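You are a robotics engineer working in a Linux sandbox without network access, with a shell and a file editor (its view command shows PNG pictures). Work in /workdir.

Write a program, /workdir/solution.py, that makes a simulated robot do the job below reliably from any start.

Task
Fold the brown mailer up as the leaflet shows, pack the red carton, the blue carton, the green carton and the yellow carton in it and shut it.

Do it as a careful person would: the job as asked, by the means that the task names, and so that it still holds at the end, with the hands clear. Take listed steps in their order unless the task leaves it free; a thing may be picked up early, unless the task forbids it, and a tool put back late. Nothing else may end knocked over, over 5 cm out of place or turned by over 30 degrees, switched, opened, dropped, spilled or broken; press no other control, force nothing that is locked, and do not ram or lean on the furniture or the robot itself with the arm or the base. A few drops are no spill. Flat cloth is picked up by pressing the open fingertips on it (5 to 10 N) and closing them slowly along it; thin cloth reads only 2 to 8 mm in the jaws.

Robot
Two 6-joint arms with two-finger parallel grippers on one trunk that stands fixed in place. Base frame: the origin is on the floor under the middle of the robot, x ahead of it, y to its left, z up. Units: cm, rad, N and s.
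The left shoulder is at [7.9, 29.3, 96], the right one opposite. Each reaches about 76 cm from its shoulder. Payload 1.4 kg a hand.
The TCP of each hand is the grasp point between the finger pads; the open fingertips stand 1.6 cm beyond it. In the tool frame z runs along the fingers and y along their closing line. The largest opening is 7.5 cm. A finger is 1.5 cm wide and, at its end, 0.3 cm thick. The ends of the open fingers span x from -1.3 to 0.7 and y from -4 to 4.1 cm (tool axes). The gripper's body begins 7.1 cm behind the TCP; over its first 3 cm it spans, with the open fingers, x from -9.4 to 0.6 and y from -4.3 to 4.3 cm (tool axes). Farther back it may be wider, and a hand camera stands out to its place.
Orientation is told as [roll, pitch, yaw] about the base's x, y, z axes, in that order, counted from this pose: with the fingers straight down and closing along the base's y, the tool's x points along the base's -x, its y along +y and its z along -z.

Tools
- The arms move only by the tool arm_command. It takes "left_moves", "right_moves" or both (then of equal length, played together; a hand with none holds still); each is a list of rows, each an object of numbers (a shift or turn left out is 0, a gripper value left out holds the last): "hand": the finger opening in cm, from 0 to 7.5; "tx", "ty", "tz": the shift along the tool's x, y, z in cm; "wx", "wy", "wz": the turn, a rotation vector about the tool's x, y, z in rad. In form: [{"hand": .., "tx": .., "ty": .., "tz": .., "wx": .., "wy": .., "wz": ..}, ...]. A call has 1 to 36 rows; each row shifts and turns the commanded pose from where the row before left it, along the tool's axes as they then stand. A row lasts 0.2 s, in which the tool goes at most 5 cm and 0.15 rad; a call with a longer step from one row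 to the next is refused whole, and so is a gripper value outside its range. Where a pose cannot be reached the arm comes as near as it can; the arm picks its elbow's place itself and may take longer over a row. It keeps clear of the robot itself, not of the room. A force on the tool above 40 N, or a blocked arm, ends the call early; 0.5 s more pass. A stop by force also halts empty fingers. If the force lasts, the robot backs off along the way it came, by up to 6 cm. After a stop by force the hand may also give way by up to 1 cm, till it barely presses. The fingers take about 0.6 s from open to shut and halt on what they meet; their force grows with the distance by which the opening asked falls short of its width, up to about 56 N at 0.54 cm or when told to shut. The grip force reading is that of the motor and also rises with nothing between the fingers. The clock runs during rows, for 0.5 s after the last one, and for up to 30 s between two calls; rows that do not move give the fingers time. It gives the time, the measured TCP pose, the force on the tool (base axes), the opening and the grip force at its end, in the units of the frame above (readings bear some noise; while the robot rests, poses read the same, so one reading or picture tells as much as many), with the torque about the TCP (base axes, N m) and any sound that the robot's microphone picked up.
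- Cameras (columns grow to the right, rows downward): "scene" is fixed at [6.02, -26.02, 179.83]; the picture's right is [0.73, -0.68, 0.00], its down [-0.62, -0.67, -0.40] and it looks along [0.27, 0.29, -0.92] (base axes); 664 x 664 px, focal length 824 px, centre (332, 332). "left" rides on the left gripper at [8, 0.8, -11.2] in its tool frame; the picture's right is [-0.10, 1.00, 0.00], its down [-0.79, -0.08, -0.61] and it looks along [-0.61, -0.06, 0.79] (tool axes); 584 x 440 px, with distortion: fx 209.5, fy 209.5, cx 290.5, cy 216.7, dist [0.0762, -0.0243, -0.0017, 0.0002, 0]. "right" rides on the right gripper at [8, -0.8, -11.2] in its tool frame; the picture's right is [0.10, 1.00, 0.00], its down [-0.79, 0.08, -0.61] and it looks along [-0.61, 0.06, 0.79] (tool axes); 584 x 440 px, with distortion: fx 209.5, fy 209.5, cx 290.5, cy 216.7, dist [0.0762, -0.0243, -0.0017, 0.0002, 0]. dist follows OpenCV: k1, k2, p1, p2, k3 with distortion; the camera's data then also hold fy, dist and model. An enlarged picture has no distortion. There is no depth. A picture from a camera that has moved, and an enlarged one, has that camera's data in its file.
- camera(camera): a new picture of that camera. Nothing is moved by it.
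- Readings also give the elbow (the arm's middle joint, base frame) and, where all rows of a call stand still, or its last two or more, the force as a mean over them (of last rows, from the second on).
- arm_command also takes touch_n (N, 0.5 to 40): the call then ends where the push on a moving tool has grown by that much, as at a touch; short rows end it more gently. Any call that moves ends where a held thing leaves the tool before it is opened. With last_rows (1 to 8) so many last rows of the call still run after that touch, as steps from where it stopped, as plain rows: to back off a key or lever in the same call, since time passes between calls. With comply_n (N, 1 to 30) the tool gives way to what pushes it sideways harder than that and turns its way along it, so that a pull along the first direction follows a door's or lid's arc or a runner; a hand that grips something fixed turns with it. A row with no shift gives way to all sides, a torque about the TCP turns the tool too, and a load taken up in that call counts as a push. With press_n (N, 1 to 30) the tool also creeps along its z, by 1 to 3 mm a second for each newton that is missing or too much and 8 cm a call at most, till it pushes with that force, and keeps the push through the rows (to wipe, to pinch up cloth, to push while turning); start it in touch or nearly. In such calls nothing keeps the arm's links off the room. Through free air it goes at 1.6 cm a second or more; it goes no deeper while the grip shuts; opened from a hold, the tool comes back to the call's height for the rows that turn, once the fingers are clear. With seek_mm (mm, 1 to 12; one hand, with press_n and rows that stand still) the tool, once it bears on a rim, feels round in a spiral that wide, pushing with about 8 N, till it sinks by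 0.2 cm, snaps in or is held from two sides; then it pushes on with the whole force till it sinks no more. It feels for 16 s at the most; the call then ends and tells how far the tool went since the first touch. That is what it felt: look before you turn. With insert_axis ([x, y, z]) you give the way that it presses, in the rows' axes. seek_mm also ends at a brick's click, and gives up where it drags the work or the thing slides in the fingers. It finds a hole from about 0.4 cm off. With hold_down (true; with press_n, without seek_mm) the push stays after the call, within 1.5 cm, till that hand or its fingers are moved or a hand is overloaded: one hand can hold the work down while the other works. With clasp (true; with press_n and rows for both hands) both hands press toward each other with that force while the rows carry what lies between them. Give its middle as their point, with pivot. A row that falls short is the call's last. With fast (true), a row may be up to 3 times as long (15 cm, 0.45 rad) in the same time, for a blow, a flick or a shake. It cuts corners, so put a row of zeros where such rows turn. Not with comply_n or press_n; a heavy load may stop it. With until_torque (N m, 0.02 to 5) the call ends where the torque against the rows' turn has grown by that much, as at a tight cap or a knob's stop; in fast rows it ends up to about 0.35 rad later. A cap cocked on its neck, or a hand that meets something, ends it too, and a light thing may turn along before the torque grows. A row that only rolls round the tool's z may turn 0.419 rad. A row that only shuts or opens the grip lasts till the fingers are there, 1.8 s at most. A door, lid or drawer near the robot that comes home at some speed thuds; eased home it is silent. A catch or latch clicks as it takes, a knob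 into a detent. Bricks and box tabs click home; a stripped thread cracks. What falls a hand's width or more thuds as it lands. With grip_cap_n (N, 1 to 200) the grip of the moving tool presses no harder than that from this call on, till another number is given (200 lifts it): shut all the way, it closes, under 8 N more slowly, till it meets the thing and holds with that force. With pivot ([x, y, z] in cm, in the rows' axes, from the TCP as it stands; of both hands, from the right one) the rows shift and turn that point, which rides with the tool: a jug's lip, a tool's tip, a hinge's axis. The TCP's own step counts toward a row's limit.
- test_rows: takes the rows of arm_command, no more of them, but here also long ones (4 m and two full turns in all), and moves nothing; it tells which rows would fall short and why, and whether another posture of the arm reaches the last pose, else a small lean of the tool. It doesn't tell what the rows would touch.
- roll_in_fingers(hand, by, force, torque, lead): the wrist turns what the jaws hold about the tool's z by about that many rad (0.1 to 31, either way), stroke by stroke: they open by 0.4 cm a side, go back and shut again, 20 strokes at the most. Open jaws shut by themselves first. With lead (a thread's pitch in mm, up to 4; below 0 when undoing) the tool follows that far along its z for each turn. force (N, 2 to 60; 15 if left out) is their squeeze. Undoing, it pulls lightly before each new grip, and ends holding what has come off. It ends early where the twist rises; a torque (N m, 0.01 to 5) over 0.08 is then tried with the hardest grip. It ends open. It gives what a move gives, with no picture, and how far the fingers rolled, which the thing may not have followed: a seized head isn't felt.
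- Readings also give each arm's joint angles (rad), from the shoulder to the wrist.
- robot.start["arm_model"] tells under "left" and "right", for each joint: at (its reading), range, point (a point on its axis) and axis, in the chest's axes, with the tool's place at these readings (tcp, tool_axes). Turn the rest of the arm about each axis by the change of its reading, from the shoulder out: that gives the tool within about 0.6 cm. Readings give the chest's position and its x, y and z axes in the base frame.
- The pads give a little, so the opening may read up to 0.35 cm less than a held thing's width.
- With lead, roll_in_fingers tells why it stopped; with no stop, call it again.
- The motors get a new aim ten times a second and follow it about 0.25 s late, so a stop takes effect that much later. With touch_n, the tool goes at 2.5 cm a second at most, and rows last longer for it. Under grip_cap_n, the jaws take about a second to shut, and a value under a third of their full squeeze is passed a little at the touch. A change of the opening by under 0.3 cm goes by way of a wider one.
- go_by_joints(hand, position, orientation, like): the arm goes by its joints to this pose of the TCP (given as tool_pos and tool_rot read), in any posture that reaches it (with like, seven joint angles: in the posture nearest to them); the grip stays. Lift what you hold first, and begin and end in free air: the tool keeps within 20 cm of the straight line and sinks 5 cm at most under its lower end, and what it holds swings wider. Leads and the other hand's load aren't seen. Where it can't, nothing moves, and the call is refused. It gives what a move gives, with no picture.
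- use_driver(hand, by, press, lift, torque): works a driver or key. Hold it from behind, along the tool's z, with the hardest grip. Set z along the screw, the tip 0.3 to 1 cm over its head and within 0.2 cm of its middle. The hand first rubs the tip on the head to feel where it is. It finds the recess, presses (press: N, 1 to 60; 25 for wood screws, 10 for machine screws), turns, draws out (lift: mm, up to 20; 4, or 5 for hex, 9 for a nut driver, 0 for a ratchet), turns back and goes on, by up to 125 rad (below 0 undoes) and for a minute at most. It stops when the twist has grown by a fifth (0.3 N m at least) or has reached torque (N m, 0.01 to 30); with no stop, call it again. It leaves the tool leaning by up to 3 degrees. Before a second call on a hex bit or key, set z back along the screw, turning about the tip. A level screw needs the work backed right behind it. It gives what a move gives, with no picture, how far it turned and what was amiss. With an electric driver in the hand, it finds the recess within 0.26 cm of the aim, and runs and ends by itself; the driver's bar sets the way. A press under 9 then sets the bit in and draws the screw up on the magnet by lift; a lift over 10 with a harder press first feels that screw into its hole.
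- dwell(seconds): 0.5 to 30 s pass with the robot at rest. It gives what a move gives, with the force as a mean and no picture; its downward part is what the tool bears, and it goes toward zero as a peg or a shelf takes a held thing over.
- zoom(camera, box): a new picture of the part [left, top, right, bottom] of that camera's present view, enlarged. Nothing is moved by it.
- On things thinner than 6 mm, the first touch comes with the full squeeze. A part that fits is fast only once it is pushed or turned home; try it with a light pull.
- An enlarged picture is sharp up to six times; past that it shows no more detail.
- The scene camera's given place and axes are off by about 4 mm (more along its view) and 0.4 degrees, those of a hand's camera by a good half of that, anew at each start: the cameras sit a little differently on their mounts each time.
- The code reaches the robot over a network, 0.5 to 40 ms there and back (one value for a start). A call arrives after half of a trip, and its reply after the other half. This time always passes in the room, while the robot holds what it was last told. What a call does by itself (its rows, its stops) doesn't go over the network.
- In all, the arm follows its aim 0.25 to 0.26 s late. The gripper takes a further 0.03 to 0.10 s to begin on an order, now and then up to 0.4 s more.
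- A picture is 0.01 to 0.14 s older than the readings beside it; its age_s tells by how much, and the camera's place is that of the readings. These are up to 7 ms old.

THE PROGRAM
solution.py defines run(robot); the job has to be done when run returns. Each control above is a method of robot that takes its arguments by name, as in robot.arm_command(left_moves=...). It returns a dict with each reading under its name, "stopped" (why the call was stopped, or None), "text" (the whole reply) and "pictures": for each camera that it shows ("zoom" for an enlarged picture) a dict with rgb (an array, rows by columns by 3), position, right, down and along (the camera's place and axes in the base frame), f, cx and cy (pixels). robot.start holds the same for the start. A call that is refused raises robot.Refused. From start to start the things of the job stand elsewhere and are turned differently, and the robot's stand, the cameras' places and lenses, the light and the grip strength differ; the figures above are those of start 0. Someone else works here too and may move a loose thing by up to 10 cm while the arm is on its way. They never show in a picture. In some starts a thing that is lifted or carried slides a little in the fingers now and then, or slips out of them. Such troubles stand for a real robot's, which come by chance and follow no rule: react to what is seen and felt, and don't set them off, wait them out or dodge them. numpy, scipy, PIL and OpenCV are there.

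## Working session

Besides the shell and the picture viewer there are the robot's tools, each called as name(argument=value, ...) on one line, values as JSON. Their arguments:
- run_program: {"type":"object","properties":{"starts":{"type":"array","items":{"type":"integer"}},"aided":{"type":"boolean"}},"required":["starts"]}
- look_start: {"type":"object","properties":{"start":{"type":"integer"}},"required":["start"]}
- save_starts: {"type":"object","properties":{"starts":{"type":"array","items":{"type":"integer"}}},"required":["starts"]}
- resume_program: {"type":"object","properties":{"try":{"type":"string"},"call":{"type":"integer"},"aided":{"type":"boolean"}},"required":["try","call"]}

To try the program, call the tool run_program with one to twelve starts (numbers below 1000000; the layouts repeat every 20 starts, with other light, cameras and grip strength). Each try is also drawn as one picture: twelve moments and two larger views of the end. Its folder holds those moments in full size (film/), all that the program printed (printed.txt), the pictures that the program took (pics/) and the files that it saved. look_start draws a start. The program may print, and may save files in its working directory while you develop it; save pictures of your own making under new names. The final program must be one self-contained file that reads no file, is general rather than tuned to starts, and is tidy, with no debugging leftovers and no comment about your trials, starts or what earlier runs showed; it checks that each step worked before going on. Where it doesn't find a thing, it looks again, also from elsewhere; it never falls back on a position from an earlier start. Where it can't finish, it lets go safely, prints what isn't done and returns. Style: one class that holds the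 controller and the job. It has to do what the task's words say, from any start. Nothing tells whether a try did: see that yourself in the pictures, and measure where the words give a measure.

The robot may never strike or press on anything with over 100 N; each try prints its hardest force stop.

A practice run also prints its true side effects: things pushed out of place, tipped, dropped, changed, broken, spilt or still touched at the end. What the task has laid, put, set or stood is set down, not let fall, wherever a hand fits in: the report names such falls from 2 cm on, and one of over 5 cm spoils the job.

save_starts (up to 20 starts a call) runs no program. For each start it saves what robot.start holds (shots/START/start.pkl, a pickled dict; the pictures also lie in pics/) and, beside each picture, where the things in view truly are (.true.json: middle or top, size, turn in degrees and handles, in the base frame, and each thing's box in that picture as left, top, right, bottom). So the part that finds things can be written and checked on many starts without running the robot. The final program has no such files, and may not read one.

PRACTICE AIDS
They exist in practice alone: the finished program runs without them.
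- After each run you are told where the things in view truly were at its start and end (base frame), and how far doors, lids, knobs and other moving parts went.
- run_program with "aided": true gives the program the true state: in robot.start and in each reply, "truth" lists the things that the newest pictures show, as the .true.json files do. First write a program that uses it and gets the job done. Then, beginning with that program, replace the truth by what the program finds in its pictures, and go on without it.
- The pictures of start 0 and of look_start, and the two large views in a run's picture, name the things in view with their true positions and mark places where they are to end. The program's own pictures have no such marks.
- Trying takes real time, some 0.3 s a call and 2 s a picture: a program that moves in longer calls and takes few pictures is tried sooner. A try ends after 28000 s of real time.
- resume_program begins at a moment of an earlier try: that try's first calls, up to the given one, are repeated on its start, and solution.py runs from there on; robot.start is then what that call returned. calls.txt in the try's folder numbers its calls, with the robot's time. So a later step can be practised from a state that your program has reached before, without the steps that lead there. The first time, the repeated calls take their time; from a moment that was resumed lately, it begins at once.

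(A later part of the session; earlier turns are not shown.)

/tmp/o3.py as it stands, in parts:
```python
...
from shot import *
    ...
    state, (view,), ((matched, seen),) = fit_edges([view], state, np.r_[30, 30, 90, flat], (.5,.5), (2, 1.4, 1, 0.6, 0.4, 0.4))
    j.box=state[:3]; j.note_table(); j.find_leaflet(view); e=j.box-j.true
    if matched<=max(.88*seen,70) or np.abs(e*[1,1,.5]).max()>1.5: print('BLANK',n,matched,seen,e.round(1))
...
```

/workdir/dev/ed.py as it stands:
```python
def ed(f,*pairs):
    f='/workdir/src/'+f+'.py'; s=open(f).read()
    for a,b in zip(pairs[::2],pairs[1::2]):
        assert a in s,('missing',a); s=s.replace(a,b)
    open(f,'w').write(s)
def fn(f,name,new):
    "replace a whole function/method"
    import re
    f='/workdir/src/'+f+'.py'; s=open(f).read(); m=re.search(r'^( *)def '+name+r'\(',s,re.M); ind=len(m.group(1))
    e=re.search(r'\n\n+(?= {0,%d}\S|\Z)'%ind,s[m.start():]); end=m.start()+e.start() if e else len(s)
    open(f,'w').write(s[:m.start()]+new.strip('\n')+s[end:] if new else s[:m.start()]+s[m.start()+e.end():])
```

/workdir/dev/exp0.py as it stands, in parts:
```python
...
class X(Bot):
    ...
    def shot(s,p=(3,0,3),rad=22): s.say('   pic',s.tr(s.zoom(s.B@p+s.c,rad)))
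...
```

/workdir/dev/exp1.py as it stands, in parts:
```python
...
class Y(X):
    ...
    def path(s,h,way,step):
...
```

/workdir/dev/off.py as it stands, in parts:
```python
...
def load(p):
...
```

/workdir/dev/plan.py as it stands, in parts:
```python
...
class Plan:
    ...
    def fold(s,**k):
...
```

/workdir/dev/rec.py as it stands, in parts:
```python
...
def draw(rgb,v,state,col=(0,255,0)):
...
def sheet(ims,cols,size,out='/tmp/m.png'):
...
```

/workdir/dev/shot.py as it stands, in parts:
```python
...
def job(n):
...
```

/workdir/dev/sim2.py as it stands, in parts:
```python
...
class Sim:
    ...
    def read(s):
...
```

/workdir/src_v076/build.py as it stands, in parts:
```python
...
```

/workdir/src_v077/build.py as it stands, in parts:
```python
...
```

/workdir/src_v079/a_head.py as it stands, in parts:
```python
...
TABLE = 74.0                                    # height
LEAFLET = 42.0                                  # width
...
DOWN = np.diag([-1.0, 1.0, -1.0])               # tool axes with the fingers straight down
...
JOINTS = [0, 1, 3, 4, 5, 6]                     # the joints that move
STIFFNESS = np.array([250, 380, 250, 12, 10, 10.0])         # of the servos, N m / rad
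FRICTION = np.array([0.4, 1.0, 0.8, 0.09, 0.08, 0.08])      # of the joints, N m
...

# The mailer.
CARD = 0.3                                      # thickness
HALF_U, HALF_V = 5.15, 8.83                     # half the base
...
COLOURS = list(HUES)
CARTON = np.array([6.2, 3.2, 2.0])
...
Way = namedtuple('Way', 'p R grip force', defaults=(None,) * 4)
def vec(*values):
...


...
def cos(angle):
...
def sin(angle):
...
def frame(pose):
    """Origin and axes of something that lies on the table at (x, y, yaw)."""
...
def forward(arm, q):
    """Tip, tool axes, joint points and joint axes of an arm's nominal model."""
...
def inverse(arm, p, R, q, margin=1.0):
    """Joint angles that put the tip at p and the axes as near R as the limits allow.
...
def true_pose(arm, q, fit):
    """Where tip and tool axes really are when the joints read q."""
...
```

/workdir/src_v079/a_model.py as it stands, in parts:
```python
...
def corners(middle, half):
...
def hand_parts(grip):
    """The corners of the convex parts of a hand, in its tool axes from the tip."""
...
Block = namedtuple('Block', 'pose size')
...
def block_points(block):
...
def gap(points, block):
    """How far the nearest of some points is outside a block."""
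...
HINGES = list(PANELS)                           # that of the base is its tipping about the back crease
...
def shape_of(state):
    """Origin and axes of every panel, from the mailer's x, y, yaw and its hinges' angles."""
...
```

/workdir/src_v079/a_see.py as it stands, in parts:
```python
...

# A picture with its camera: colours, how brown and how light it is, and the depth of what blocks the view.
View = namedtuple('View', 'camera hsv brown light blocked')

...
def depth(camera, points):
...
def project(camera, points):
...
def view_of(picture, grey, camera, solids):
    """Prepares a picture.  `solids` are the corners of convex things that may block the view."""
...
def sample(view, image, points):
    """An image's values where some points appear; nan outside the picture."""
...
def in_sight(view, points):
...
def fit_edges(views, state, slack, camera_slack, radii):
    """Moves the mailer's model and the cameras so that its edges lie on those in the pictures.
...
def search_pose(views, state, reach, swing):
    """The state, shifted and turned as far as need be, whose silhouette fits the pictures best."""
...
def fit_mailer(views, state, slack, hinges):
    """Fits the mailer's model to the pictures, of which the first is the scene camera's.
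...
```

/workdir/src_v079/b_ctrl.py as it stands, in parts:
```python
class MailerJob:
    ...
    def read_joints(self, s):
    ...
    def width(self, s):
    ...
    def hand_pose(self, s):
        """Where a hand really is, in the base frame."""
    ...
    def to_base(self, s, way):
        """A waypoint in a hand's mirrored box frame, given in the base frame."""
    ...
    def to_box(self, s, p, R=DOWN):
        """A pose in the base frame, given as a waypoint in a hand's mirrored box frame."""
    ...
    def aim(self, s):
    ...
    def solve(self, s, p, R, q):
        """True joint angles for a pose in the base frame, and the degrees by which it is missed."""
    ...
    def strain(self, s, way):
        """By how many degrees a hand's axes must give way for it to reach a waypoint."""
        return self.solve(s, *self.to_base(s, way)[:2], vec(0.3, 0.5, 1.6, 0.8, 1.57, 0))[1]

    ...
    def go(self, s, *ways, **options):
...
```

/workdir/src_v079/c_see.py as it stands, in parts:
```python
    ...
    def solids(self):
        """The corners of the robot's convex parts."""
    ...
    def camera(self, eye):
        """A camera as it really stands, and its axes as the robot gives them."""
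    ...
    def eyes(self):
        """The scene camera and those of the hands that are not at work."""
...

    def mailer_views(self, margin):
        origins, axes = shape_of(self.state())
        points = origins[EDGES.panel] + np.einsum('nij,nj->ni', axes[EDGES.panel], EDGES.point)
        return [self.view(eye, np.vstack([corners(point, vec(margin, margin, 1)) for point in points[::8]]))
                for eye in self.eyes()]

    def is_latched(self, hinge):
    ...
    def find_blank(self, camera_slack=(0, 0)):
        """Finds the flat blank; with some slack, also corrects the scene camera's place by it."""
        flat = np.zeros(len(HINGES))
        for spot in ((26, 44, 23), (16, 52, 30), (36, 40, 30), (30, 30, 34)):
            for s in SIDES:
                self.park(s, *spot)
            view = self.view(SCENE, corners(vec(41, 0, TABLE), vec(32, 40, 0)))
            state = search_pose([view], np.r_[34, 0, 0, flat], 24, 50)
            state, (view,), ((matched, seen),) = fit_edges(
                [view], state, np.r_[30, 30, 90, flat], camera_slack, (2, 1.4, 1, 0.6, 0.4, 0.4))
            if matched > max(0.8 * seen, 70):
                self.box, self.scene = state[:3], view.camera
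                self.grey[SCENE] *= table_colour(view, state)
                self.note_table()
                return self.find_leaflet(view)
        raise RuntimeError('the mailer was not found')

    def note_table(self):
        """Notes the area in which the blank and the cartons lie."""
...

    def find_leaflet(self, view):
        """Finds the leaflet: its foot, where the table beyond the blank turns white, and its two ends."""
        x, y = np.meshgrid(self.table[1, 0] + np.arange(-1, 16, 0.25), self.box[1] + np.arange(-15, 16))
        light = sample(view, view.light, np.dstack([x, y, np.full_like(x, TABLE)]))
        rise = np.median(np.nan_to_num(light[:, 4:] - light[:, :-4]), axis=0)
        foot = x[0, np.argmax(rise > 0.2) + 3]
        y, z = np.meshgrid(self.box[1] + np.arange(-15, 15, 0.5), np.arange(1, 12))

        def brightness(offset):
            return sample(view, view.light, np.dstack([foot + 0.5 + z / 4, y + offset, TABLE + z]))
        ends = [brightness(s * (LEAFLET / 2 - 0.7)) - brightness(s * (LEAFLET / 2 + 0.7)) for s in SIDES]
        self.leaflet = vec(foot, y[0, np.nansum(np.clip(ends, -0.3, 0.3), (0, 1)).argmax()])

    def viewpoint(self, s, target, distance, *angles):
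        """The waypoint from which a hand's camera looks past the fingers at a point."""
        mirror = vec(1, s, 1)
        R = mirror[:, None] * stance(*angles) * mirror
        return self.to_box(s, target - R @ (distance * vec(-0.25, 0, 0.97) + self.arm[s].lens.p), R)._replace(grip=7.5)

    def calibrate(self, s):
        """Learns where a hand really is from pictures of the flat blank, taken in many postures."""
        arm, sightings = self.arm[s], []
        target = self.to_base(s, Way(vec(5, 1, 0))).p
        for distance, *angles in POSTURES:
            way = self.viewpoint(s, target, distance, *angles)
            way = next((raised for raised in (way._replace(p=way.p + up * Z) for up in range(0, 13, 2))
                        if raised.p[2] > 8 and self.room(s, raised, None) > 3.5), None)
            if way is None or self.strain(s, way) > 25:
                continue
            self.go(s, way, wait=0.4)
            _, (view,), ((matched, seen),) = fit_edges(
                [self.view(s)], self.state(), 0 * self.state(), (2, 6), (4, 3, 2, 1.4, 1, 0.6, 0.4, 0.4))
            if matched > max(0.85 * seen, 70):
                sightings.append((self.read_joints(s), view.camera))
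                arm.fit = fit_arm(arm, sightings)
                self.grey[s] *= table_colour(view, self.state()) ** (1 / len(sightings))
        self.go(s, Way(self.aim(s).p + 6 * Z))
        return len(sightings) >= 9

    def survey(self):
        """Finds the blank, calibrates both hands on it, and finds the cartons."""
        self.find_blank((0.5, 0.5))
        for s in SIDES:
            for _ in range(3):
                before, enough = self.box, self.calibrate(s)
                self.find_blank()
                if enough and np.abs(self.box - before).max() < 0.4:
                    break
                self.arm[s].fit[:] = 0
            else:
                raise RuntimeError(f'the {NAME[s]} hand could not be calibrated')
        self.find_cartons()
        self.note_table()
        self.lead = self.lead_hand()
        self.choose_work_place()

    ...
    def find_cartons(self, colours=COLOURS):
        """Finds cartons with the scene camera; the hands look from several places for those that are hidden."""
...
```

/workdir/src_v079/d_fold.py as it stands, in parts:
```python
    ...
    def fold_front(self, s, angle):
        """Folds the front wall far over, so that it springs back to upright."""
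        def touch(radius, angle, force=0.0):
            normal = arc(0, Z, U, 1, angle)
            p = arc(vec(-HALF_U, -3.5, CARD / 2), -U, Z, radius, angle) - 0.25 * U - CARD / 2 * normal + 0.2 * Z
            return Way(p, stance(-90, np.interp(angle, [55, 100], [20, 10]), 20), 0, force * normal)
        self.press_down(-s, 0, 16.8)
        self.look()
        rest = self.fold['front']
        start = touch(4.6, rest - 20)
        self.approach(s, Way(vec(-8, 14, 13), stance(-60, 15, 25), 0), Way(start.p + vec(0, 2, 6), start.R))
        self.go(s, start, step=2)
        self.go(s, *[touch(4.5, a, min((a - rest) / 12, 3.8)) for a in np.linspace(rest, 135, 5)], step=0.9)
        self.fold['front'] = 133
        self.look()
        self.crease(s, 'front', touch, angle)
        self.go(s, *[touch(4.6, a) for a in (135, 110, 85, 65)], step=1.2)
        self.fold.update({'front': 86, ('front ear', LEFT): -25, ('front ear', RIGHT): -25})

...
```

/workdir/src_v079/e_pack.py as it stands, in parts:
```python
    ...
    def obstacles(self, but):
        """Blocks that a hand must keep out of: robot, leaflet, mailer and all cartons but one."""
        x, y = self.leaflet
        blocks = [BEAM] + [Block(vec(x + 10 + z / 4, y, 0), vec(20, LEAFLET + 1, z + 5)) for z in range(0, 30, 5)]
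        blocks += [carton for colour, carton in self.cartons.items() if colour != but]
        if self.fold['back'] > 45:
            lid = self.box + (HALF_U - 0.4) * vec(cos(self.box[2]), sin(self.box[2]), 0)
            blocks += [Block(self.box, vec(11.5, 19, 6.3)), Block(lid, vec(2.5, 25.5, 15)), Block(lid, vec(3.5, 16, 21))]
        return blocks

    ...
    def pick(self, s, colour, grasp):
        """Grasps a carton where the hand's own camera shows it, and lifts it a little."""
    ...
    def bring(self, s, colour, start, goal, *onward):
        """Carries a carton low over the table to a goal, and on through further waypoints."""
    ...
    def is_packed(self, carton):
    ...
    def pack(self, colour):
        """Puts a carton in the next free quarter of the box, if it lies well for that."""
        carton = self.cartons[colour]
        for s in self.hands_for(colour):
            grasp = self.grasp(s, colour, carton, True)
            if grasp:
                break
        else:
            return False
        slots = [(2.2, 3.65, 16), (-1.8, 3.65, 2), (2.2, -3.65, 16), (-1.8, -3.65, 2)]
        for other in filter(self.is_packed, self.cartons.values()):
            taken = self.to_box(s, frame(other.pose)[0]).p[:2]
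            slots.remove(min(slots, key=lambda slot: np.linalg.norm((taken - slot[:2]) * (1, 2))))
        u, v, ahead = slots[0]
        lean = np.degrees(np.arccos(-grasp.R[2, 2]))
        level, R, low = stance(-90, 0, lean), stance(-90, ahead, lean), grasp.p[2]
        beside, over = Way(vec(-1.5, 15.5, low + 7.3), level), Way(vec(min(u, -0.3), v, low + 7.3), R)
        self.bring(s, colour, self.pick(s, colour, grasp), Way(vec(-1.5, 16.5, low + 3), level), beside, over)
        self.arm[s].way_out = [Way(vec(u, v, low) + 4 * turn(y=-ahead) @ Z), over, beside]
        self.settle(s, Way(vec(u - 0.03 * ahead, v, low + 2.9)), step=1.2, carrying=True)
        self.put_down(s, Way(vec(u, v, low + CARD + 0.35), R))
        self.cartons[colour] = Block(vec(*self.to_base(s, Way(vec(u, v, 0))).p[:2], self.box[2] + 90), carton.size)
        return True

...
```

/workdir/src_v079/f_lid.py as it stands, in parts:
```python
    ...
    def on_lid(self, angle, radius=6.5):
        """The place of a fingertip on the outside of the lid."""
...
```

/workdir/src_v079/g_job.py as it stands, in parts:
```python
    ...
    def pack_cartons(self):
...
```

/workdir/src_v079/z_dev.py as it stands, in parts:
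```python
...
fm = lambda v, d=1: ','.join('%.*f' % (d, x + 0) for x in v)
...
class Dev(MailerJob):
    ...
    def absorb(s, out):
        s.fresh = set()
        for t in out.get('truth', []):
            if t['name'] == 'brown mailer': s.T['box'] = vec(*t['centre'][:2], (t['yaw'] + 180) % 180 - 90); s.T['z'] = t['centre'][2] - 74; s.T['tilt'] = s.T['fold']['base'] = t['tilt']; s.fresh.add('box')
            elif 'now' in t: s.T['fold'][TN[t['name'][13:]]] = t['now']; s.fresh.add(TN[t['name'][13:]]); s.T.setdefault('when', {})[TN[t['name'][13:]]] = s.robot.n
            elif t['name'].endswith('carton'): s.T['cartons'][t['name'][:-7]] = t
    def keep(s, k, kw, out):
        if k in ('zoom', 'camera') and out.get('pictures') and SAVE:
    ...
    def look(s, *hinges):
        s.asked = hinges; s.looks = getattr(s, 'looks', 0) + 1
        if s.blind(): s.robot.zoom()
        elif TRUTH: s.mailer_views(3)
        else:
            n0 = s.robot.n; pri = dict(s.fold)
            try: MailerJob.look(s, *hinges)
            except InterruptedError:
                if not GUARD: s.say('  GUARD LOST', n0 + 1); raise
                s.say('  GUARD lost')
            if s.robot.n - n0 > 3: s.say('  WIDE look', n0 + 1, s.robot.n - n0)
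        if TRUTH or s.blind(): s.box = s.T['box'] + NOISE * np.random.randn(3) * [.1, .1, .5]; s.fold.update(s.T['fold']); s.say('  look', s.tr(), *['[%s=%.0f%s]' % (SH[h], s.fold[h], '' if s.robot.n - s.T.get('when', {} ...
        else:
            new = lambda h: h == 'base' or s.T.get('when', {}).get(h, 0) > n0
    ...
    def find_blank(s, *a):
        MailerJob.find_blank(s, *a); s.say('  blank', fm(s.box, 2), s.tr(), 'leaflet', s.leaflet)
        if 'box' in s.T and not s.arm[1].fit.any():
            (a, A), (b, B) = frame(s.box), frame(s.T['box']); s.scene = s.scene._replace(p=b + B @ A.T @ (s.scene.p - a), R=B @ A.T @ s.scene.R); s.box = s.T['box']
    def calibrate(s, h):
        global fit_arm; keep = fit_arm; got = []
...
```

```bash
cd /workdir; cat > /tmp/pk.py <<'E'
import sys; sys.path.insert(0,'/workdir/dev')
from off import *
import glob
A=[]
for f in sorted(glob.glob('/workdir/runs/%s_*/state_7.pkl'%sys.argv[1])):
    j=load(f); o,R=frame(j.T['box']); L=[]
    for c,t in j.T['cartons'].items():
        p=(np.array(t['centre'])-o)@R; P=(block_points(Block(vec(*t['centre'][:2],t['yaw']),CARTON))-o)@R
        L.append((c[0],*p.round(1),t['tilt'],np.abs(P[:,1]).max().round(1),P[:,0].min().round(1))); A.append(L[-1][1:])
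    if any(l[4]>3 or l[5]>7.15 or l[6]<-3.9 or l[3]>1.5 or abs(abs(l[1])-2)>.9 for l in L): print(f[14:25],' '.join('%s %.1f,%.1f,%.1f/%d v%.1f u%.1f;'%l for l in L))
A=np.array(A); print(len(A),np.percentile(A[:,4],[5,50,90,99]),np.percentile(A[A[:,0]>0,0],[1,10,50,90,99]),np.percentile(A[A[:,0]<0,0],[1,10,50,90,99]))
E
python3 /tmp/pk.py '07[6-9]'; cat /tmp/mc.py
```

```text
076_start0/ r -1.4,3.4,1.3/0 v6.5 u-3.0; b -1.4,-3.2,1.3/0 v6.4 u-3.1; g 3.4,3.3,1.3/0 v6.4 u1.8; y 3.4,-3.2,1.3/0 v6.3 u1.8;
076_start12 r 3.1,3.5,1.3/0 v6.6 u1.4; b 3.4,-3.1,1.3/0 v6.2 u1.8; g -1.5,3.6,1.3/0 v6.7 u-3.1; y -1.4,-3.0,1.3/0 v6.1 u-3.0;
076_start14 r 3.2,3.3,1.3/0 v6.5 u1.4; b 2.7,-3.3,1.3/0 v6.5 u1.0; g -1.5,3.5,1.3/0 v6.7 u-3.2; y -1.6,-3.3,1.3/0 v6.4 u-3.2;
076_start15 r -1.4,3.5,1.3/0 v6.6 u-3.0; b 3.2,-3.3,1.3/0 v6.5 u1.5; g 3.3,3.3,1.3/0 v6.4 u1.7; y -1.3,-3.4,1.3/0 v6.6 u-3.0;
076_start16 r -1.4,3.3,1.3/0 v6.4 u-3.0; b 3.2,-3.5,1.3/0 v6.7 u1.5; g 3.4,3.3,1.3/0 v6.4 u1.8; y -1.5,-3.2,1.3/0 v6.4 u-3.2;
076_start18 r -1.4,3.2,1.3/0 v6.3 u-3.0; b 3.3,-3.8,1.3/0 v7.0 u1.6; g 3.0,3.5,1.3/0 v6.6 u1.3; y -1.3,-3.5,1.3/0 v6.6 u-2.9;
076_start19 r -1.8,3.5,1.3/0 v6.6 u-3.4; b -1.4,-3.4,1.3/0 v6.5 u-3.0; g 2.3,3.2,1.3/0 v6.3 u0.7; y 3.4,-3.4,1.3/0 v6.6 u1.6;
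076_start2/ r -1.6,3.4,1.3/0 v6.5 u-3.2; b 3.4,-3.1,1.3/0 v6.2 u1.8; g 3.1,3.2,1.3/0 v6.3 u1.4; y -1.3,-3.3,1.3/0 v6.4 u-2.9;
076_start7/ r 2.7,3.0,1.3/0 v6.2 u1.0; b 3.1,-3.2,1.3/0 v6.3 u1.5; g -1.8,3.4,1.3/0 v6.5 u-3.4; y -1.5,-3.5,1.3/0 v6.6 u-3.1;
077_start21 r 3.1,3.2,1.3/0 v6.4 u1.3; b 3.5,-3.1,1.3/0 v6.2 u1.9; g -1.3,3.6,1.3/0 v6.7 u-3.0; y -1.1,-3.1,1.3/0 v6.2 u-2.7;
077_start23 r 3.4,3.2,1.3/0 v6.3 u1.8; b 3.2,-3.4,1.3/0 v6.6 u1.5; g -1.1,2.9,1.3/0 v6.1 u-2.9; y -1.0,-3.4,2.3/19 v6.6 u-2.8;
077_start24 r 3.2,3.7,1.3/0 v6.9 u1.4; b 3.3,-3.3,1.3/0 v6.4 u1.6; g -1.3,3.3,1.3/0 v6.4 u-3.0; y -1.3,-3.5,1.3/0 v6.6 u-2.9;
077_start25 r 3.1,3.4,1.3/0 v6.5 u1.4; b -1.4,-3.6,1.3/0 v6.7 u-3.0; g -1.4,3.9,1.3/0 v7.1 u-3.1; y 3.1,-3.4,1.3/0 v6.7 u1.2;
077_start26 r 3.3,3.4,1.3/0 v6.6 u1.4; b 3.0,-3.1,1.3/0 v6.3 u1.2; g -1.5,3.7,1.3/0 v6.8 u-3.1; y -1.5,-3.3,1.3/0 v6.4 u-3.1;
077_start27 r 3.1,2.9,1.3/0 v6.0 u1.3; b 3.2,-3.4,1.3/0 v6.6 u1.5; g -1.6,3.2,2.3/19 v6.3 u-3.2; y -1.2,-3.0,1.3/0 v6.1 u-2.8;
077_start28 r 3.1,3.0,1.3/0 v6.1 u1.5; b 2.9,-3.5,1.3/0 v6.6 u1.3; g -0.3,2.9,1.3/0 v6.0 u-1.9; y -1.4,-3.4,1.3/0 v6.6 u-3.3;
077_start30 r 3.4,3.4,1.3/0 v6.5 u1.8; b 3.0,-3.4,1.3/0 v6.6 u1.2; g -1.4,3.9,1.3/0 v7.0 u-3.1; y -1.6,-3.6,1.3/0 v6.7 u-3.2;
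077_start31 r 3.4,3.6,1.3/0 v6.7 u1.8; b 3.4,-3.1,1.3/0 v6.3 u1.7; g -1.2,2.9,1.3/0 v6.0 u-2.8; y -1.1,-3.3,2.3/19 v6.4 u-2.7;
077_start34 r 3.4,3.3,1.3/0 v6.5 u1.7; b 3.3,-3.5,1.3/0 v6.6 u1.7; g -1.3,3.4,1.3/0 v6.6 u-3.0; y -1.3,-3.3,1.3/0 v6.4 u-2.9;
077_start35 r -1.6,3.6,1.3/0 v6.7 u-3.2; b -1.4,-3.3,1.3/0 v6.4 u-3.0; g 3.0,3.5,1.3/0 v6.7 u1.2; y 3.3,-3.4,1.3/0 v6.6 u1.5;
077_start37 r -1.5,3.1,1.3/0 v6.2 u-3.1; b 3.2,-3.3,1.3/0 v6.5 u1.5; g 2.8,4.1,1.3/0 v7.3 u1.2; y -1.4,-3.7,1.3/0 v6.8 u-3.0;
078_start22 r -1.6,3.4,1.3/0 v6.5 u-3.2; b 3.1,-3.0,1.3/0 v6.2 u1.3; g 3.1,3.4,1.3/0 v6.5 u1.4; y -1.4,-3.2,1.3/0 v6.4 u-3.1;
078_start26 r 3.1,3.1,1.3/0 v6.3 u1.3; b 3.4,-3.2,1.3/0 v6.3 u1.7; g -1.6,3.3,1.3/0 v6.4 u-3.2; y -1.6,-3.2,1.3/0 v6.3 u-3.2;
078_start29 r 3.3,3.3,1.3/0 v6.4 u1.6; b 3.3,-3.1,1.3/0 v6.3 u1.5; g -1.3,3.2,1.3/0 v6.3 u-3.0; y -1.4,-3.2,1.3/0 v6.3 u-3.1;
078_start30 r 3.3,3.4,1.3/0 v6.6 u1.6; b -1.5,-3.3,1.3/0 v6.4 u-3.1; g -1.3,3.3,1.3/0 v6.5 u-3.0; y 3.0,-3.5,1.3/0 v6.6 u1.4;
078_start31 r 3.3,3.4,1.3/0 v6.5 u1.7; b 3.1,-2.9,1.3/0 v6.1 u1.3; g -1.1,3.4,1.3/0 v6.6 u-2.9; y -1.4,-3.5,1.3/0 v6.6 u-3.0;
078_start32 r 3.0,3.2,1.3/0 v6.4 u1.2; b 3.0,-3.3,1.3/0 v6.5 u1.3; g -1.4,3.2,1.3/0 v6.3 u-3.1; y -1.5,-3.1,1.3/0 v6.2 u-3.2;
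078_start34 r 3.3,3.1,1.3/0 v6.2 u1.7; b 3.3,-3.4,1.3/0 v6.6 u1.6; g -1.5,3.3,1.3/0 v6.4 u-3.1; y -1.3,-3.4,1.3/0 v6.5 u-2.9;
078_start36 r -1.4,3.3,1.3/0 v6.4 u-3.1; b 3.2,-3.5,1.3/0 v6.7 u1.4; g 3.3,3.4,1.3/0 v6.5 u1.7; y -1.6,-3.4,1.3/0 v6.6 u-3.4;
078_start38 r -1.3,3.4,1.3/0 v6.6 u-2.9; b 3.4,-3.5,1.3/0 v6.6 u1.8; g 3.4,3.2,1.3/0 v6.3 u1.8; y -1.1,-3.1,1.3/0 v6.3 u-2.9;
078_start39 r -1.4,3.1,1.3/0 v6.3 u-3.1; b -1.3,-3.6,1.3/0 v6.7 u-2.9; g 3.0,3.1,1.3/0 v6.3 u1.2; y 3.4,-3.5,1.3/0 v6.6 u1.8;
079_start20 r -1.7,3.5,1.3/0 v6.6 u-3.3; b -1.5,-3.7,1.3/0 v6.8 u-3.1; g 3.0,3.7,1.3/0 v6.8 u1.3; y 3.0,-3.7,1.3/0 v6.9 u1.3;
079_start33 r 3.2,3.4,1.3/0 v6.5 u1.6; b 3.0,-3.6,1.3/0 v6.8 u1.2; g -0.4,3.1,1.3/0 v6.2 u-2.1; y -1.6,-3.4,1.3/0 v6.5 u-3.3;
079_start40 r 1.2,4.7,1.3/0 v8.0 u-0.7; b -1.4,-3.5,1.3/0 v6.6 u-3.1; g -3.0,3.5,1.9/90 v6.6 u-4.8; y 3.0,-3.5,1.3/0 v6.6 u1.4;
079_start41 r -1.5,3.9,1.3/0 v7.0 u-3.1; b 3.1,3.6,1.3/0 v6.8 u1.4; g -1.2,-3.5,1.3/0 v6.6 u-2.9; y 3.0,-3.5,1.3/0 v6.7 u1.2;
079_start43 r 3.3,3.4,1.3/0 v6.5 u1.7; b -1.5,-3.2,1.3/0 v6.4 u-3.2; g -0.1,3.2,1.3/0 v6.3 u-1.7; y 3.1,-2.9,1.3/0 v6.2 u1.2;
079_start44 r 3.2,3.6,1.3/0 v6.8 u1.5; b 3.2,-3.1,1.3/0 v6.3 u1.5; g -1.5,3.6,1.3/0 v6.7 u-3.1; y -1.5,-3.3,1.3/0 v6.4 u-3.1;
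079_start45 r 3.2,3.9,1.3/0 v7.0 u1.5; b 3.0,-3.6,1.3/0 v6.7 u1.3; g -1.4,3.9,1.3/0 v7.1 u-3.0; y -1.6,-3.4,1.3/0 v6.5 u-3.2;
079_start47 r 3.2,3.1,1.3/0 v6.3 u1.4; b 3.3,-3.5,1.3/0 v6.6 u1.6; g -1.3,3.7,1.3/0 v6.8 u-3.0; y -1.4,-3.6,1.3/0 v6.7 u-3.0;
079_start48 r 3.5,3.5,1.3/0 v6.6 u1.9; b 3.3,-3.3,1.3/0 v6.4 u1.7; g -1.0,3.5,1.3/0 v6.6 u-2.7; y -1.7,-3.4,1.3/0 v6.5 u-3.3;
079_start53 r -0.1,3.3,1.3/0 v6.4 u-1.7; b 3.2,-3.5,1.3/0 v6.7 u1.5; g 3.3,3.2,1.3/0 v6.3 u1.7; y -1.5,-3.5,1.3/0 v6.6 u-3.1;
079_start55 r -1.4,3.7,1.3/0 v6.8 u-3.1; b 3.4,-3.2,1.3/0 v6.3 u1.8; g 3.3,3.6,1.3/0 v6.7 u1.6; y -1.5,-3.3,1.3/0 v6.4 u-3.1;
168 [6.2  6.5  6.8  7.17] [2.11 3.   3.2  3.4  3.5 ] [-2.  -1.6 -1.4 -1.1 -0.1]
import sys,time,glob; sys.path[:0]=['/workdir/dev','/tmp']
from o3 import *
rng=np.random.default_rng(int(sys.argv[1])); L={}
for f in sorted(glob.glob('/workdir/runs/07[678]_*/state_6.pkl')): L[int(f.split('start')[1].split('/')[0])%20]=f
N=W=0
for it in range(int(sys.argv[2])):
  for n,f in sorted(L.items()):
    j=load(f); j.confirmed=None; c=rng.choice(COLOURS); b=j.cartons[c]
    while 1:
        a=rng.uniform(0,360); B=b._replace(pose=b.pose+vec(cos(a),sin(a),0)*rng.uniform(3,10)+vec(0,0,rng.uniform(-30,30))); P=block_points(B)
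        if min(gap(P,o) for o in j.obstacles(c))>0.8 and j.table[0,1]-2<P[:,1].min() and P[:,1].max()<j.table[1,1]+2: break
    j.cartons[c]=B; r=j.to_box(1,frame(B.pose)[0]).p[:2].round(1); log,t=dry(j); N+=1; W+=any('WAY' in x for x in log)
    if any('FAIL' in x for x in log) or t>15: print(n,c,r,round(B.pose[2]%180),log,t,flush=True)
print(N,W)
```

```bash
cd /workdir/dev; python3 - <<'E'
from rec import *
import shot
ims=[]
for n in (52,149,157,80):
    j=shot.job(n); pic=j.robot.start['pictures']['scene']; v=shot.view_of(pic,j.grey[0],j.scene,j.solids()); ims.append(draw(pic['rgb'],v,np.r_[j.true,np.zeros(len(HINGES))]))
sheet(ims,2,600)
E
cat /tmp/o3.py | head -3; ls /tmp/*.py | tr '\n' ' '; ls /tmp/__pycache__
```

```text
import sys; sys.path.insert(0,'/workdir/dev')
from shot import *
from collections import defaultdict
/tmp/a.py /tmp/c.py /tmp/c1.py /tmp/c2.py /tmp/c3.py /tmp/c4.py /tmp/d_fold_precrease.py /tmp/e.py /tmp/e1.py /tmp/e2.py /tmp/e3.py /tmp/e4.py /tmp/e5.py /tmp/e6.py /tmp/lb.py /tmp/mc.py /tmp/o1.py /tmp/o2.py /tmp/o3.py /tmp/o4.py /tmp/o5.py /tmp/o6.py /tmp/o7.py /tmp/p1.py /tmp/pk.py /tmp/r.py /tmp/t.py /tmp/w1.py /tmp/w2.py /tmp/w3.py /tmp/w4.py /tmp/x.py /tmp/x1.py ls: cannot access '/tmp/__pycache__': No such file or directory
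```

View /tmp/m.png

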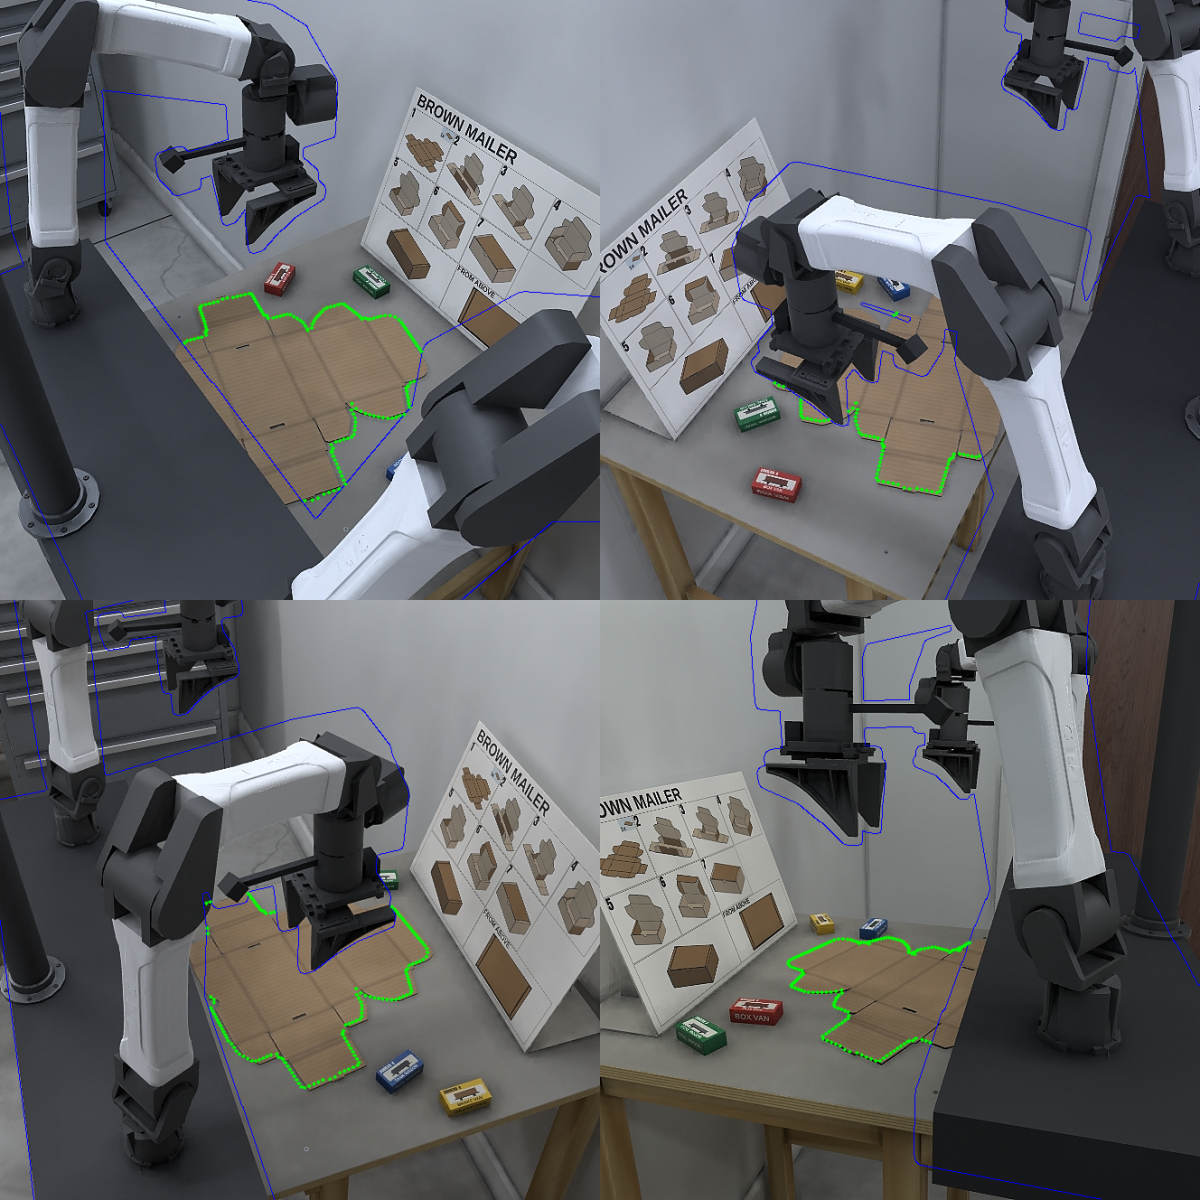

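```bash
cd /workdir; python3 - <<'E'
import sys; sys.path.insert(0,'dev')
from ed import *
ed('a_head','''# The mailer.
CARD''','''# Where a hand may wait while the scene camera looks: ahead, out to its side, and above the table.
PARKING = [(26, 44, 23), (35, 55, 18), (16, 52, 30), (36, 40, 30), (30, 30, 34), (35, 20, 35), (20, 20, 24)]

# The mailer.
CARD''')
fn('a_see','view_of','''
def depth_map(camera, solids):
    """For each pixel, the depth of the nearest of some convex things, which are given by their corners."""
    depths = np.full(camera.size[::-1], 1e3, 'f4')
    for points in sorted(solids, key=lambda points: -depth(camera, points).min()):
        nearest = depth(camera, points).min()
        if nearest > 2:
            hull = cv2.convexHull(project(camera, points).astype('i4'))
            cv2.fillConvexPoly(depths, hull, nearest)
            cv2.polylines(depths, [hull], True, nearest, int(min(1 + camera.f[0] / nearest, 30)))
    return depths


def view_of(picture, grey, camera, solids):
    """Prepares a picture.  `solids` are the things that may block the view."""
    rgb = cv2.GaussianBlur(picture['rgb'].astype('f4') / grey, (0, 0), 0.7)
    brown = (rgb[..., 0] - rgb[..., 2]) / (rgb[..., 0] + rgb[..., 2] + 12)
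    return View(camera, depth_map(camera, solids), cv2.cvtColor(rgb, cv2.COLOR_RGB2HSV),
                np.clip(brown / 0.25, 0, 1.3), np.log(rgb.sum(2) + 30))
''')
ed('a_see','''# A picture with its camera: colours, how brown and how light it is, and the depth of what blocks the view.
View = namedtuple('View', 'camera hsv brown light blocked')''','''# A picture with its camera: the depth of what blocks the view, the colours, and how brown and how light it is.
View = namedtuple('View', 'camera blocked hsv brown light', defaults=(None,) * 3)''')
fn('c_see','solids','''
    def arm_parts(self, s, q, p, R):
        """The corners of the convex parts of an arm, from its joint angles and its hand's pose."""
        _, shoulder, elbow, wrist, hand, _ = forward(self.arm[s], q)[2]
        links = (shoulder, elbow), (elbow + 5 * Z, wrist), (wrist, hand)
        return ([p + part @ R.T for part in hand_parts(self.width(s))]
                + [np.r_[corners(a, 3.6), corners(b, 3.6)] for a, b in links])

    def solids(self):
        """The corners of the robot's convex parts."""
        beam = [corners(vec(5, y, 82.9), vec(11.8, 6, 3)) for y in range(-36, 37, 12)]
        return beam + [part for s in SIDES for part in self.arm_parts(s, self.read_joints(s), *self.hand_pose(s))]
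''')
fn('c_see','look','''
    def adopt(self, state):
        self.box, self.fold = state[:3], dict(zip(HINGES, state[3:]))

    def glance(self, *hinges):
        """Finds the mailer if it lies about as expected.  The named hinges may be far from their supposed angles."""
        _, matched, state = fit_mailer(self.mailer_views(self.state(), 3), self.state(), self.slack(), hinges)
        if matched > 0.72:
            self.adopt(state)
        return matched > 0.72

    def look(self, *hinges):
        """Finds the mailer by a glance or, failing that, by a wide search from several places."""
        def best(fits):
            return max(fits, key=lambda fit: fit[0])
        hinges = [hinge for hinge in hinges if not self.is_latched(hinge)]
        if self.glance(*hinges):
            return
        expected, slack = self.state(), self.slack()
        loose = [hinge for hinge, play in zip(HINGES, slack[3:]) if play > 1 or hinge in hinges]
        for spot in (None, vec(-4, 27, 22), vec(4, 20, 30)):
            for s in self.eyes()[1:] if spot is not None else ():
                self.go(s, Way(spot), wait=0.4)
            views = self.mailer_views(expected, 14)
            starts = expected, search_pose(views, expected, 12, 40)
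            _, _, state = best(fit_mailer(views, start, slack, hinges) for start in starts)
            views = self.mailer_views(state, 3)
            _, matched, state = best(fit_mailer(views, state, slack, scan) for scan in (hinges, loose))
            if matched > 0.55:
                self.adopt(state)
                return
        raise InterruptedError('the mailer cannot be made out')
''')
ed('c_see','''    def mailer_views(self, margin):
        origins, axes = shape_of(self.state())''','''    def mailer_views(self, state, margin):
        origins, axes = shape_of(state)''')
fn('c_see','park','''
    def park(self, s, spot=PARKING[0]):
        """Takes a hand out to its side of the robot."""
        self.go(s, self.to_box(s, spot * vec(1, s, 1) + TABLE * Z)._replace(grip=7.5))

    def parking_places(self, s):
        """Where a hand may wait; first come the places where its arm hides least of the table."""
        def hidden(spot):
            q = self.solve(s, spot * vec(1, s, 1) + TABLE * Z, DOWN, EASY)[0]
            view = View(self.scene, depth_map(self.scene, self.arm_parts(s, q, *forward(self.arm[s], q)[:2])))
            return 0.02 * PARKING.index(spot) - in_sight(view, points).mean()
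        points = np.array(list(product(range(22, 65, 3), self.box[1] + np.arange(-21, 22, 3), [TABLE])))
        return sorted(PARKING, key=hidden)
''')
ed('c_see','''        for spot in ((26, 44, 23), (16, 52, 30), (36, 40, 30), (30, 30, 34)):
            for s in SIDES:
                self.park(s, *spot)
''','''        for spots in zip(*map(self.parking_places, SIDES)):
            for s, spot in zip(SIDES, spots):
                self.park(s, spot)
''','''        x, y = np.meshgrid(self.table[1, 0] + np.arange(-1, 16, 0.25), self.box[1] + np.arange(-15, 16))
        light = sample(view, view.light, np.dstack([x, y, np.full_like(x, TABLE)]))
        rise = np.median(np.nan_to_num(light[:, 4:] - light[:, :-4]), axis=0)
        foot = x[0, np.argmax(rise > 0.2) + 3]
        y, z = np.meshgrid(self.box[1] + np.arange(-15, 15, 0.5), np.arange(1, 12))

        def brightness(offset):
            return sample(view, view.light, np.dstack([foot + 0.5 + z / 4, y + offset, TABLE + z]))
        ends = [brightness(s * (LEAFLET / 2 - 0.7)) - brightness(s * (LEAFLET / 2 + 0.7)) for s in SIDES]
''','''        def light(points):
            return np.where(in_sight(view, points), sample(view, view.light, points), np.nan)
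        x, y = np.meshgrid(self.table[1, 0] + np.arange(-1, 16, 0.25), self.box[1] + np.arange(-15, 16))
        table = light(np.dstack([x, y, np.full_like(x, TABLE)]))
        rise = np.ma.median(np.ma.masked_invalid(table[:, 4:] - table[:, :-4]), axis=0).filled(0)
        foot = x[0, np.argmax(rise > 0.2) + 3]
        y, z = np.meshgrid(self.box[1] + np.arange(-15, 15, 0.5), np.arange(1, 12))
        face = np.dstack([foot + 0.5 + z / 4, y, TABLE + z])
        ends = [light(face + s * (LEAFLET / 2 - 0.7) * V) - light(face + s * (LEAFLET / 2 + 0.7) * V) for s in SIDES]
''','''        target = self.to_base(s, Way(vec(5, 1, 0))).p
''','''        target = self.to_base(s, Way(vec(5, 1, 0))).p
        self.park(-s)
''','''    def survey(self):''','''    def recentre(self):
        """Shifts all that the scene camera has given to the distance at which the arms find it, as they know it better."""
        p = vec(32, 0, TABLE + 4)
        shift = np.mean([true_pose(arm, inverse(arm, p, DOWN, EASY)[0], arm.fit)[0] - p
                         for arm in self.arm.values()], axis=0) * U
        for arm in self.arm.values():
            arm.fit[12:15] -= shift
            arm.aim = arm.aim._replace(p=arm.aim.p - shift)
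        self.scene = self.scene._replace(p=self.scene.p - shift)
        self.find_blank()

    def survey(self):''','''        self.find_cartons()
        self.note_table()''','''        self.recentre()
        self.find_cartons()
        self.note_table()''')
ed('b_ctrl','vec(0.3, 0.5, 1.6, 0.8, 1.57, 0)','EASY')
ed('a_head','''STIFFNESS =''','''EASY = np.array([0.3, 0.5, 1.6, 0.8, 1.57, 0])  # a posture in the middle of the work
STIFFNESS =''')
ed('d_fold','''        self.fold['front'] = 133
        self.look()''','''        self.fold['front'] = 133
        self.glance()''')
ed('e_pack','''        self.bring(s, colour, self.pick(s, colour, grasp), Way(vec(-1.5, 16.5, low + 3), level), beside, over)
''','''        lifted = self.pick(s, colour, grasp)
        self.look()
        self.bring(s, colour, lifted, Way(vec(-1.5, 16.5, low + 3), level), beside, over)
''','''            lid = self.box + (HALF_U - 0.4) * vec(cos(self.box[2]), sin(self.box[2]), 0)
''','''            lid = self.box + self.on_lid(self.fold['lid'])[0] * vec(cos(self.box[2]), sin(self.box[2]), 0)
''')
ed('z_dev','''        if 'box' in s.T and not s.arm[1].fit.any():
            (a, A), (b, B) = frame(s.box), frame(s.T['box']); s.scene = s.scene._replace(p=b + B @ A.T @ (s.scene.p - a), R=B @ A.T @ s.scene.R); s.box = s.T['box']
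''','''        if 'raw' in s.T: s.T['map'] = s.box.copy(), s.T['raw']; s.T['box'] = s.box.copy()
''','''        for t in out.get('truth', []):
''','''        for t in out.get('truth', []):
            if t['name'] == 'brown mailer': s.T['raw'] = vec(*t['centre'][:2], (t['yaw'] + 180) % 180 - 90)
            if 'map' in s.T and 'centre' in t and 'yaw' in t:
                (a, A), (b, B) = map(frame, s.T['map']); t = dict(t, centre=(a + A @ B.T @ (t['centre'] - b)).tolist(), yaw=t['yaw'] + s.T['map'][0][2] - s.T['map'][1][2])
''','s.mailer_views(3)','s.mailer_views(s.state(), 3)')
E
cat > dev/mc.py <<'E'
"Monte Carlo of the packing plan: mc.py SEED ROUNDS"
from off import *
import time,glob
def dry(j):
    log=[]; t=time.time(); j.find_cartons=j.free_hands=j.look=lambda *a:None; j.go=j.bring=j.put_down=j.settle=lambda *a,**k:None; j.pick=lambda s,c,g:log.append(sys._getframe(1).f_code.co_name[:4]+c[0])
    def hf(s): j.box=j.work; log.append('WAY')
    j.hold_front=hf
    try: j.pack_cartons()
    except RuntimeError as e: log.append('FAIL')
    return log,round(time.time()-t)
if __name__=='__main__':
  rng=np.random.default_rng(int(sys.argv[1])); L={}
  for f in sorted(glob.glob('/workdir/runs/07[678]_*/state_6.pkl')): L[int(f.split('start')[1].split('/')[0])%20]=f
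  N=W=0
  for it in range(int(sys.argv[2])):
    for n,f in sorted(L.items()):
      j=load(f); j.confirmed=None; c=rng.choice(COLOURS); b=j.cartons[c]
      while 1:
        a=rng.uniform(0,360); B=b._replace(pose=b.pose+vec(cos(a),sin(a),0)*rng.uniform(3,10)+vec(0,0,rng.uniform(-30,30))); P=block_points(B)
        if min(gap(P,o) for o in j.obstacles(c))>0.8 and j.table[0,1]-2<P[:,1].min() and P[:,1].max()<j.table[1,1]+2: break
      j.cartons[c]=B; r=j.to_box(1,frame(B.pose)[0]).p[:2].round(1); log,t=dry(j); N+=1; W+=any('WAY' in x for x in log)
      if any('FAIL' in x for x in log) or t>15: print(n,c,r,round(B.pose[2]%180),log,t,flush=True)
  print(N,W)
E
cd dev; export OMP_NUM_THREADS=1; (time python3 mc.py 1 5) > /tmp/mc1.txt 2>&1 & cd /workdir; python3 /tmp/o3.py; wait; cat /tmp/mc1.txt
```

```text
BLANK 7 205 205 [-1.6  0.7  0.1]
BLANK 60 65 65 [ 0.2 -0.1 -0.3]
BLANK 116 221 225 [-1.5 -0.7  0.3]
BLANK 138 225 225 [-2.   0.1 -0.3]
0 [55.4  2.1] [(140, [0.0, 7.0])]
1 [70.5  2.3] []
2 [70.3 -2.3] []
3 [60.3 14.6] []
4 [60.4  7.9] []
5 [60.4  7.7] [(125, [0.2, 17.0])]
6 [60.2  6.1] []
7 [60.5 -5.9] [(67, [-0.0, -11.0]), (87, [-0.2, 6.5]), (127, [0.0, -8.0])]
8 [59.7 11.9] [(108, [0.2, 6.0])]
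9 [65.5  7.9] []
10 [70.4  6.8] [(10, [0.5, -1.5])]
11 [70.4  1.8] []
12 [60.3  7.7] [(52, [0.2, 16.5])]
13 [55.3  2.7] [(33, [0.0, -6.5]), (73, [0.0, 18.0]), (113, [0.2, 20.0]), (133, [-0.0, 19.5])]
14 [64.5  1.8] []
15 [65.5  7.5] []
16 [65.4 -7.6] []
17 [60.  -6.1] []
18 [59.7 -9.8] []
19 [60.4 -7.1] []
0 blue [13.5 -2.7] 133 ['packg', 'packy', 'packr', 'WAY', 'shifb', 'packb', 'FAIL'] 14
13 yellow [ 14.4 -29.3] 163 ['packb', 'packy', 'shifg', 'packg', 'WAY', 'shifr', 'packr', 'FAIL'] 14
0 blue [13.7 -6. ] 122 ['packg', 'packy', 'packr', 'WAY', 'shifb', 'packb', 'FAIL'] 14
12 green [11.5 14.8] 77 ['packr', 'shifg', 'packg', 'shify', 'packy', 'WAY', 'shifb', 'packb', 'FAIL'] 13
13 blue [ -3.8 -21.2] 84 ['packb', 'packy', 'shifg', 'packg', 'WAY', 'shifr', 'packr', 'FAIL'] 16
0 red [10.3 16.7] 124 ['packr', 'packg', 'packy', 'WAY', 'shifb', 'packb', 'FAIL'] 15
12 green [16.8 10.7] 88 ['packr', 'packg', 'shify', 'packy', 'WAY', 'shifb', 'packb', 'FAIL'] 13
0 green [ 8.6 22.5] 152 ['packg', 'packy', 'packr', 'WAY', 'shifb', 'packb', 'FAIL'] 14
12 green [10.6 20.2] 88 ['packr', 'packg', 'shify', 'packy', 'WAY', 'shifb', 'packb', 'FAIL'] 13
13 blue [  2.6 -19.4] 102 ['packb', 'packy', 'shifg', 'packg', 'WAY', 'shifr', 'packr', 'FAIL'] 13
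0 yellow [ 10.7 -19.7] 134 ['packg', 'packr', 'shify', 'packy', 'WAY', 'shifb', 'packb', 'FAIL'] 11
13 blue [ -1.  -18.8] 96 ['packb', 'packy', 'shifg', 'packg', 'WAY', 'shifr', 'packr', 'FAIL'] 11
100 12

real	3m43.010s
user	3m30.051s
sys	0m0.349s
```

```bash
cd /workdir; python3 - <<'E'
import sys; sys.path.insert(0,'dev')
from ed import *
fn('c_see','find_leaflet','''
    def find_leaflet(self, view):
        """Finds the leaflet: its foot, where the table beyond the blank turns white, and its two ends."""
        def contrast(points, step):
            lighter, darker = (np.where(in_sight(view, spots), sample(view, view.light, spots), np.nan)
                               for spots in (points + step, points - step))
            return np.ma.masked_invalid(np.clip(lighter - darker, -0.3, 0.3))

        def evidence(middle):
            along = middle + np.arange(-LEAFLET / 2, LEAFLET / 2, 0.5)[:, None] * V
            up = middle + 0.5 * U + np.arange(1, 12)[:, None] * (Z + U / 4)
            edges = [contrast(along, 0.7 * U) - 0.12, *[contrast(up + s * LEAFLET / 2 * V, -0.7 * s * V) for s in SIDES]]
            return sum(edge.filled(0).sum() for edge in edges)
        x, y = np.meshgrid(self.table[1, 0] + np.arange(-0.5, 16, 0.25), self.box[1] + np.arange(-15, 15, 0.5))
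        table = np.dstack([x, y, np.full_like(x, TABLE)])
        rise = np.ma.median(contrast(table - 0.25 * U, 0.5 * U), axis=0).filled(0)
        self.leaflet = max(table[:, np.argmax(rise > 0.2)], key=evidence)[:2]
''')
s=open('dev/mc.py').read().replace("def hf(s): j.box=j.work;","def hf(s): j.cartons={c:b._replace(pose=b.pose+j.work-j.box) if j.is_packed(b) else b for c,b in j.cartons.items()}; j.box=j.work;"); open('dev/mc.py','w').write(s)
E
cat > /tmp/o8.py <<'E'
import sys; sys.path.insert(0,'/workdir/dev')
from rec import *
from collections import defaultdict
res=defaultdict(list)
for f in sorted(glob.glob('/workdir/runs/07[4-9]_*/rec/0003.pkl')):
    n=int(f.split('start')[1].split('/')[0]); j,view=load(f); flat=np.zeros(len(HINGES))
    if n==52: continue
    state, (view,), _ = fit_edges([view], np.r_[j.T['box'],flat], np.r_[30, 30, 90, flat], (.5,.5), (2, 1.4, 1, 0.6, 0.4, 0.4))
    j.box=state[:3]; j.note_table(); j.find_leaflet(view); res[n%20].append((n,j.leaflet-(j.box-j.T['box'])[:2]))
print(' | '.join('%d: '%k+' '.join(fm(l) for n,l in res[k]) for k in sorted(res)))
E
export OMP_NUM_THREADS=1; python3 /tmp/o8.py & python3 /tmp/o3.py | grep -v BLANK | tr '\n' ';'; wait
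```

```text
0: 55.4,3.1 55.2,2.6 55.2,2.6 55.4,2.6 | 1: 70.5,2.8 70.5,2.8 70.5,2.8 | 2: 70.3,-2.3 70.5,-2.3 | 3: 60.3,14.6 60.3,15.1 60.3,15.1 | 4: 60.4,7.9 60.4,7.4 60.7,6.4 | 5: 60.3,7.7 60.4,7.7 60.6,8.2 | 6: 60.2,6.6 60.0,6.1 60.0,6.1 | 7: 60.5,-5.9 60.5,-6.4 59.3,-9.9 | 8: 59.7,11.9 59.7,11.9 59.8,11.4 | 9: 65.3,7.9 65.5,8.4 | 10: 71.1,5.8 70.4,7.3 70.4,7.3 | 11: 70.4,1.8 70.4,1.8 70.4,1.8 | 12: 60.3,7.7 60.3,7.7 | 13: 55.3,2.7 55.4,3.2 55.4,3.2 55.3,2.7 | 14: 64.5,1.8 64.3,1.8 64.3,1.8 | 15: 65.5,8.0 65.5,8.0 65.2,7.5 | 16: 65.4,-7.6 65.4,-7.6 | 17: 59.7,-6.1 59.7,-6.1 | 18: 59.7,-9.3 59.7,-9.8 | 19: 60.4,-7.1 60.4,-7.1
0 [55.4  3.1] [(80, [0.2, -1.5]), (140, [0.0, 6.0])];1 [70.5  2.8] [];2 [70.3 -2.3] [];3 [60.3 14.6] [];4 [60.4  7.9] [];5 [60.4  8.2] [(125, [0.2, 16.5])];6 [60.2  6.1] [];7 [60.5 -5.9] [(67, [-0.0, 6.0]), (87, [-0.2, -18.5]), (127, [0.0, 9.5])];8 [59.7 11.9] [(108, [0.2, 6.0])];9 [65.5  7.9] [];10 [70.4  6.8] [(10, [0.5, -1.5])];11 [70.4  1.8] [];12 [60.3  7.7] [];13 [55.3  3.2] [(73, [0.0, 17.5]), (113, [0.2, 19.5]), (133, [-0.0, 19.0])];14 [64.5  1.8] [];15 [65.5  7.5] [];16 [65.4 -7.6] [];17 [60.  -5.6] [(77, [0.0, 16.0]), (117, [-0.3, 17.0]), (157, [0.0, 17.5])];18 [59.7 -9.8] [];19 [60.4 -7.4] [];
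```

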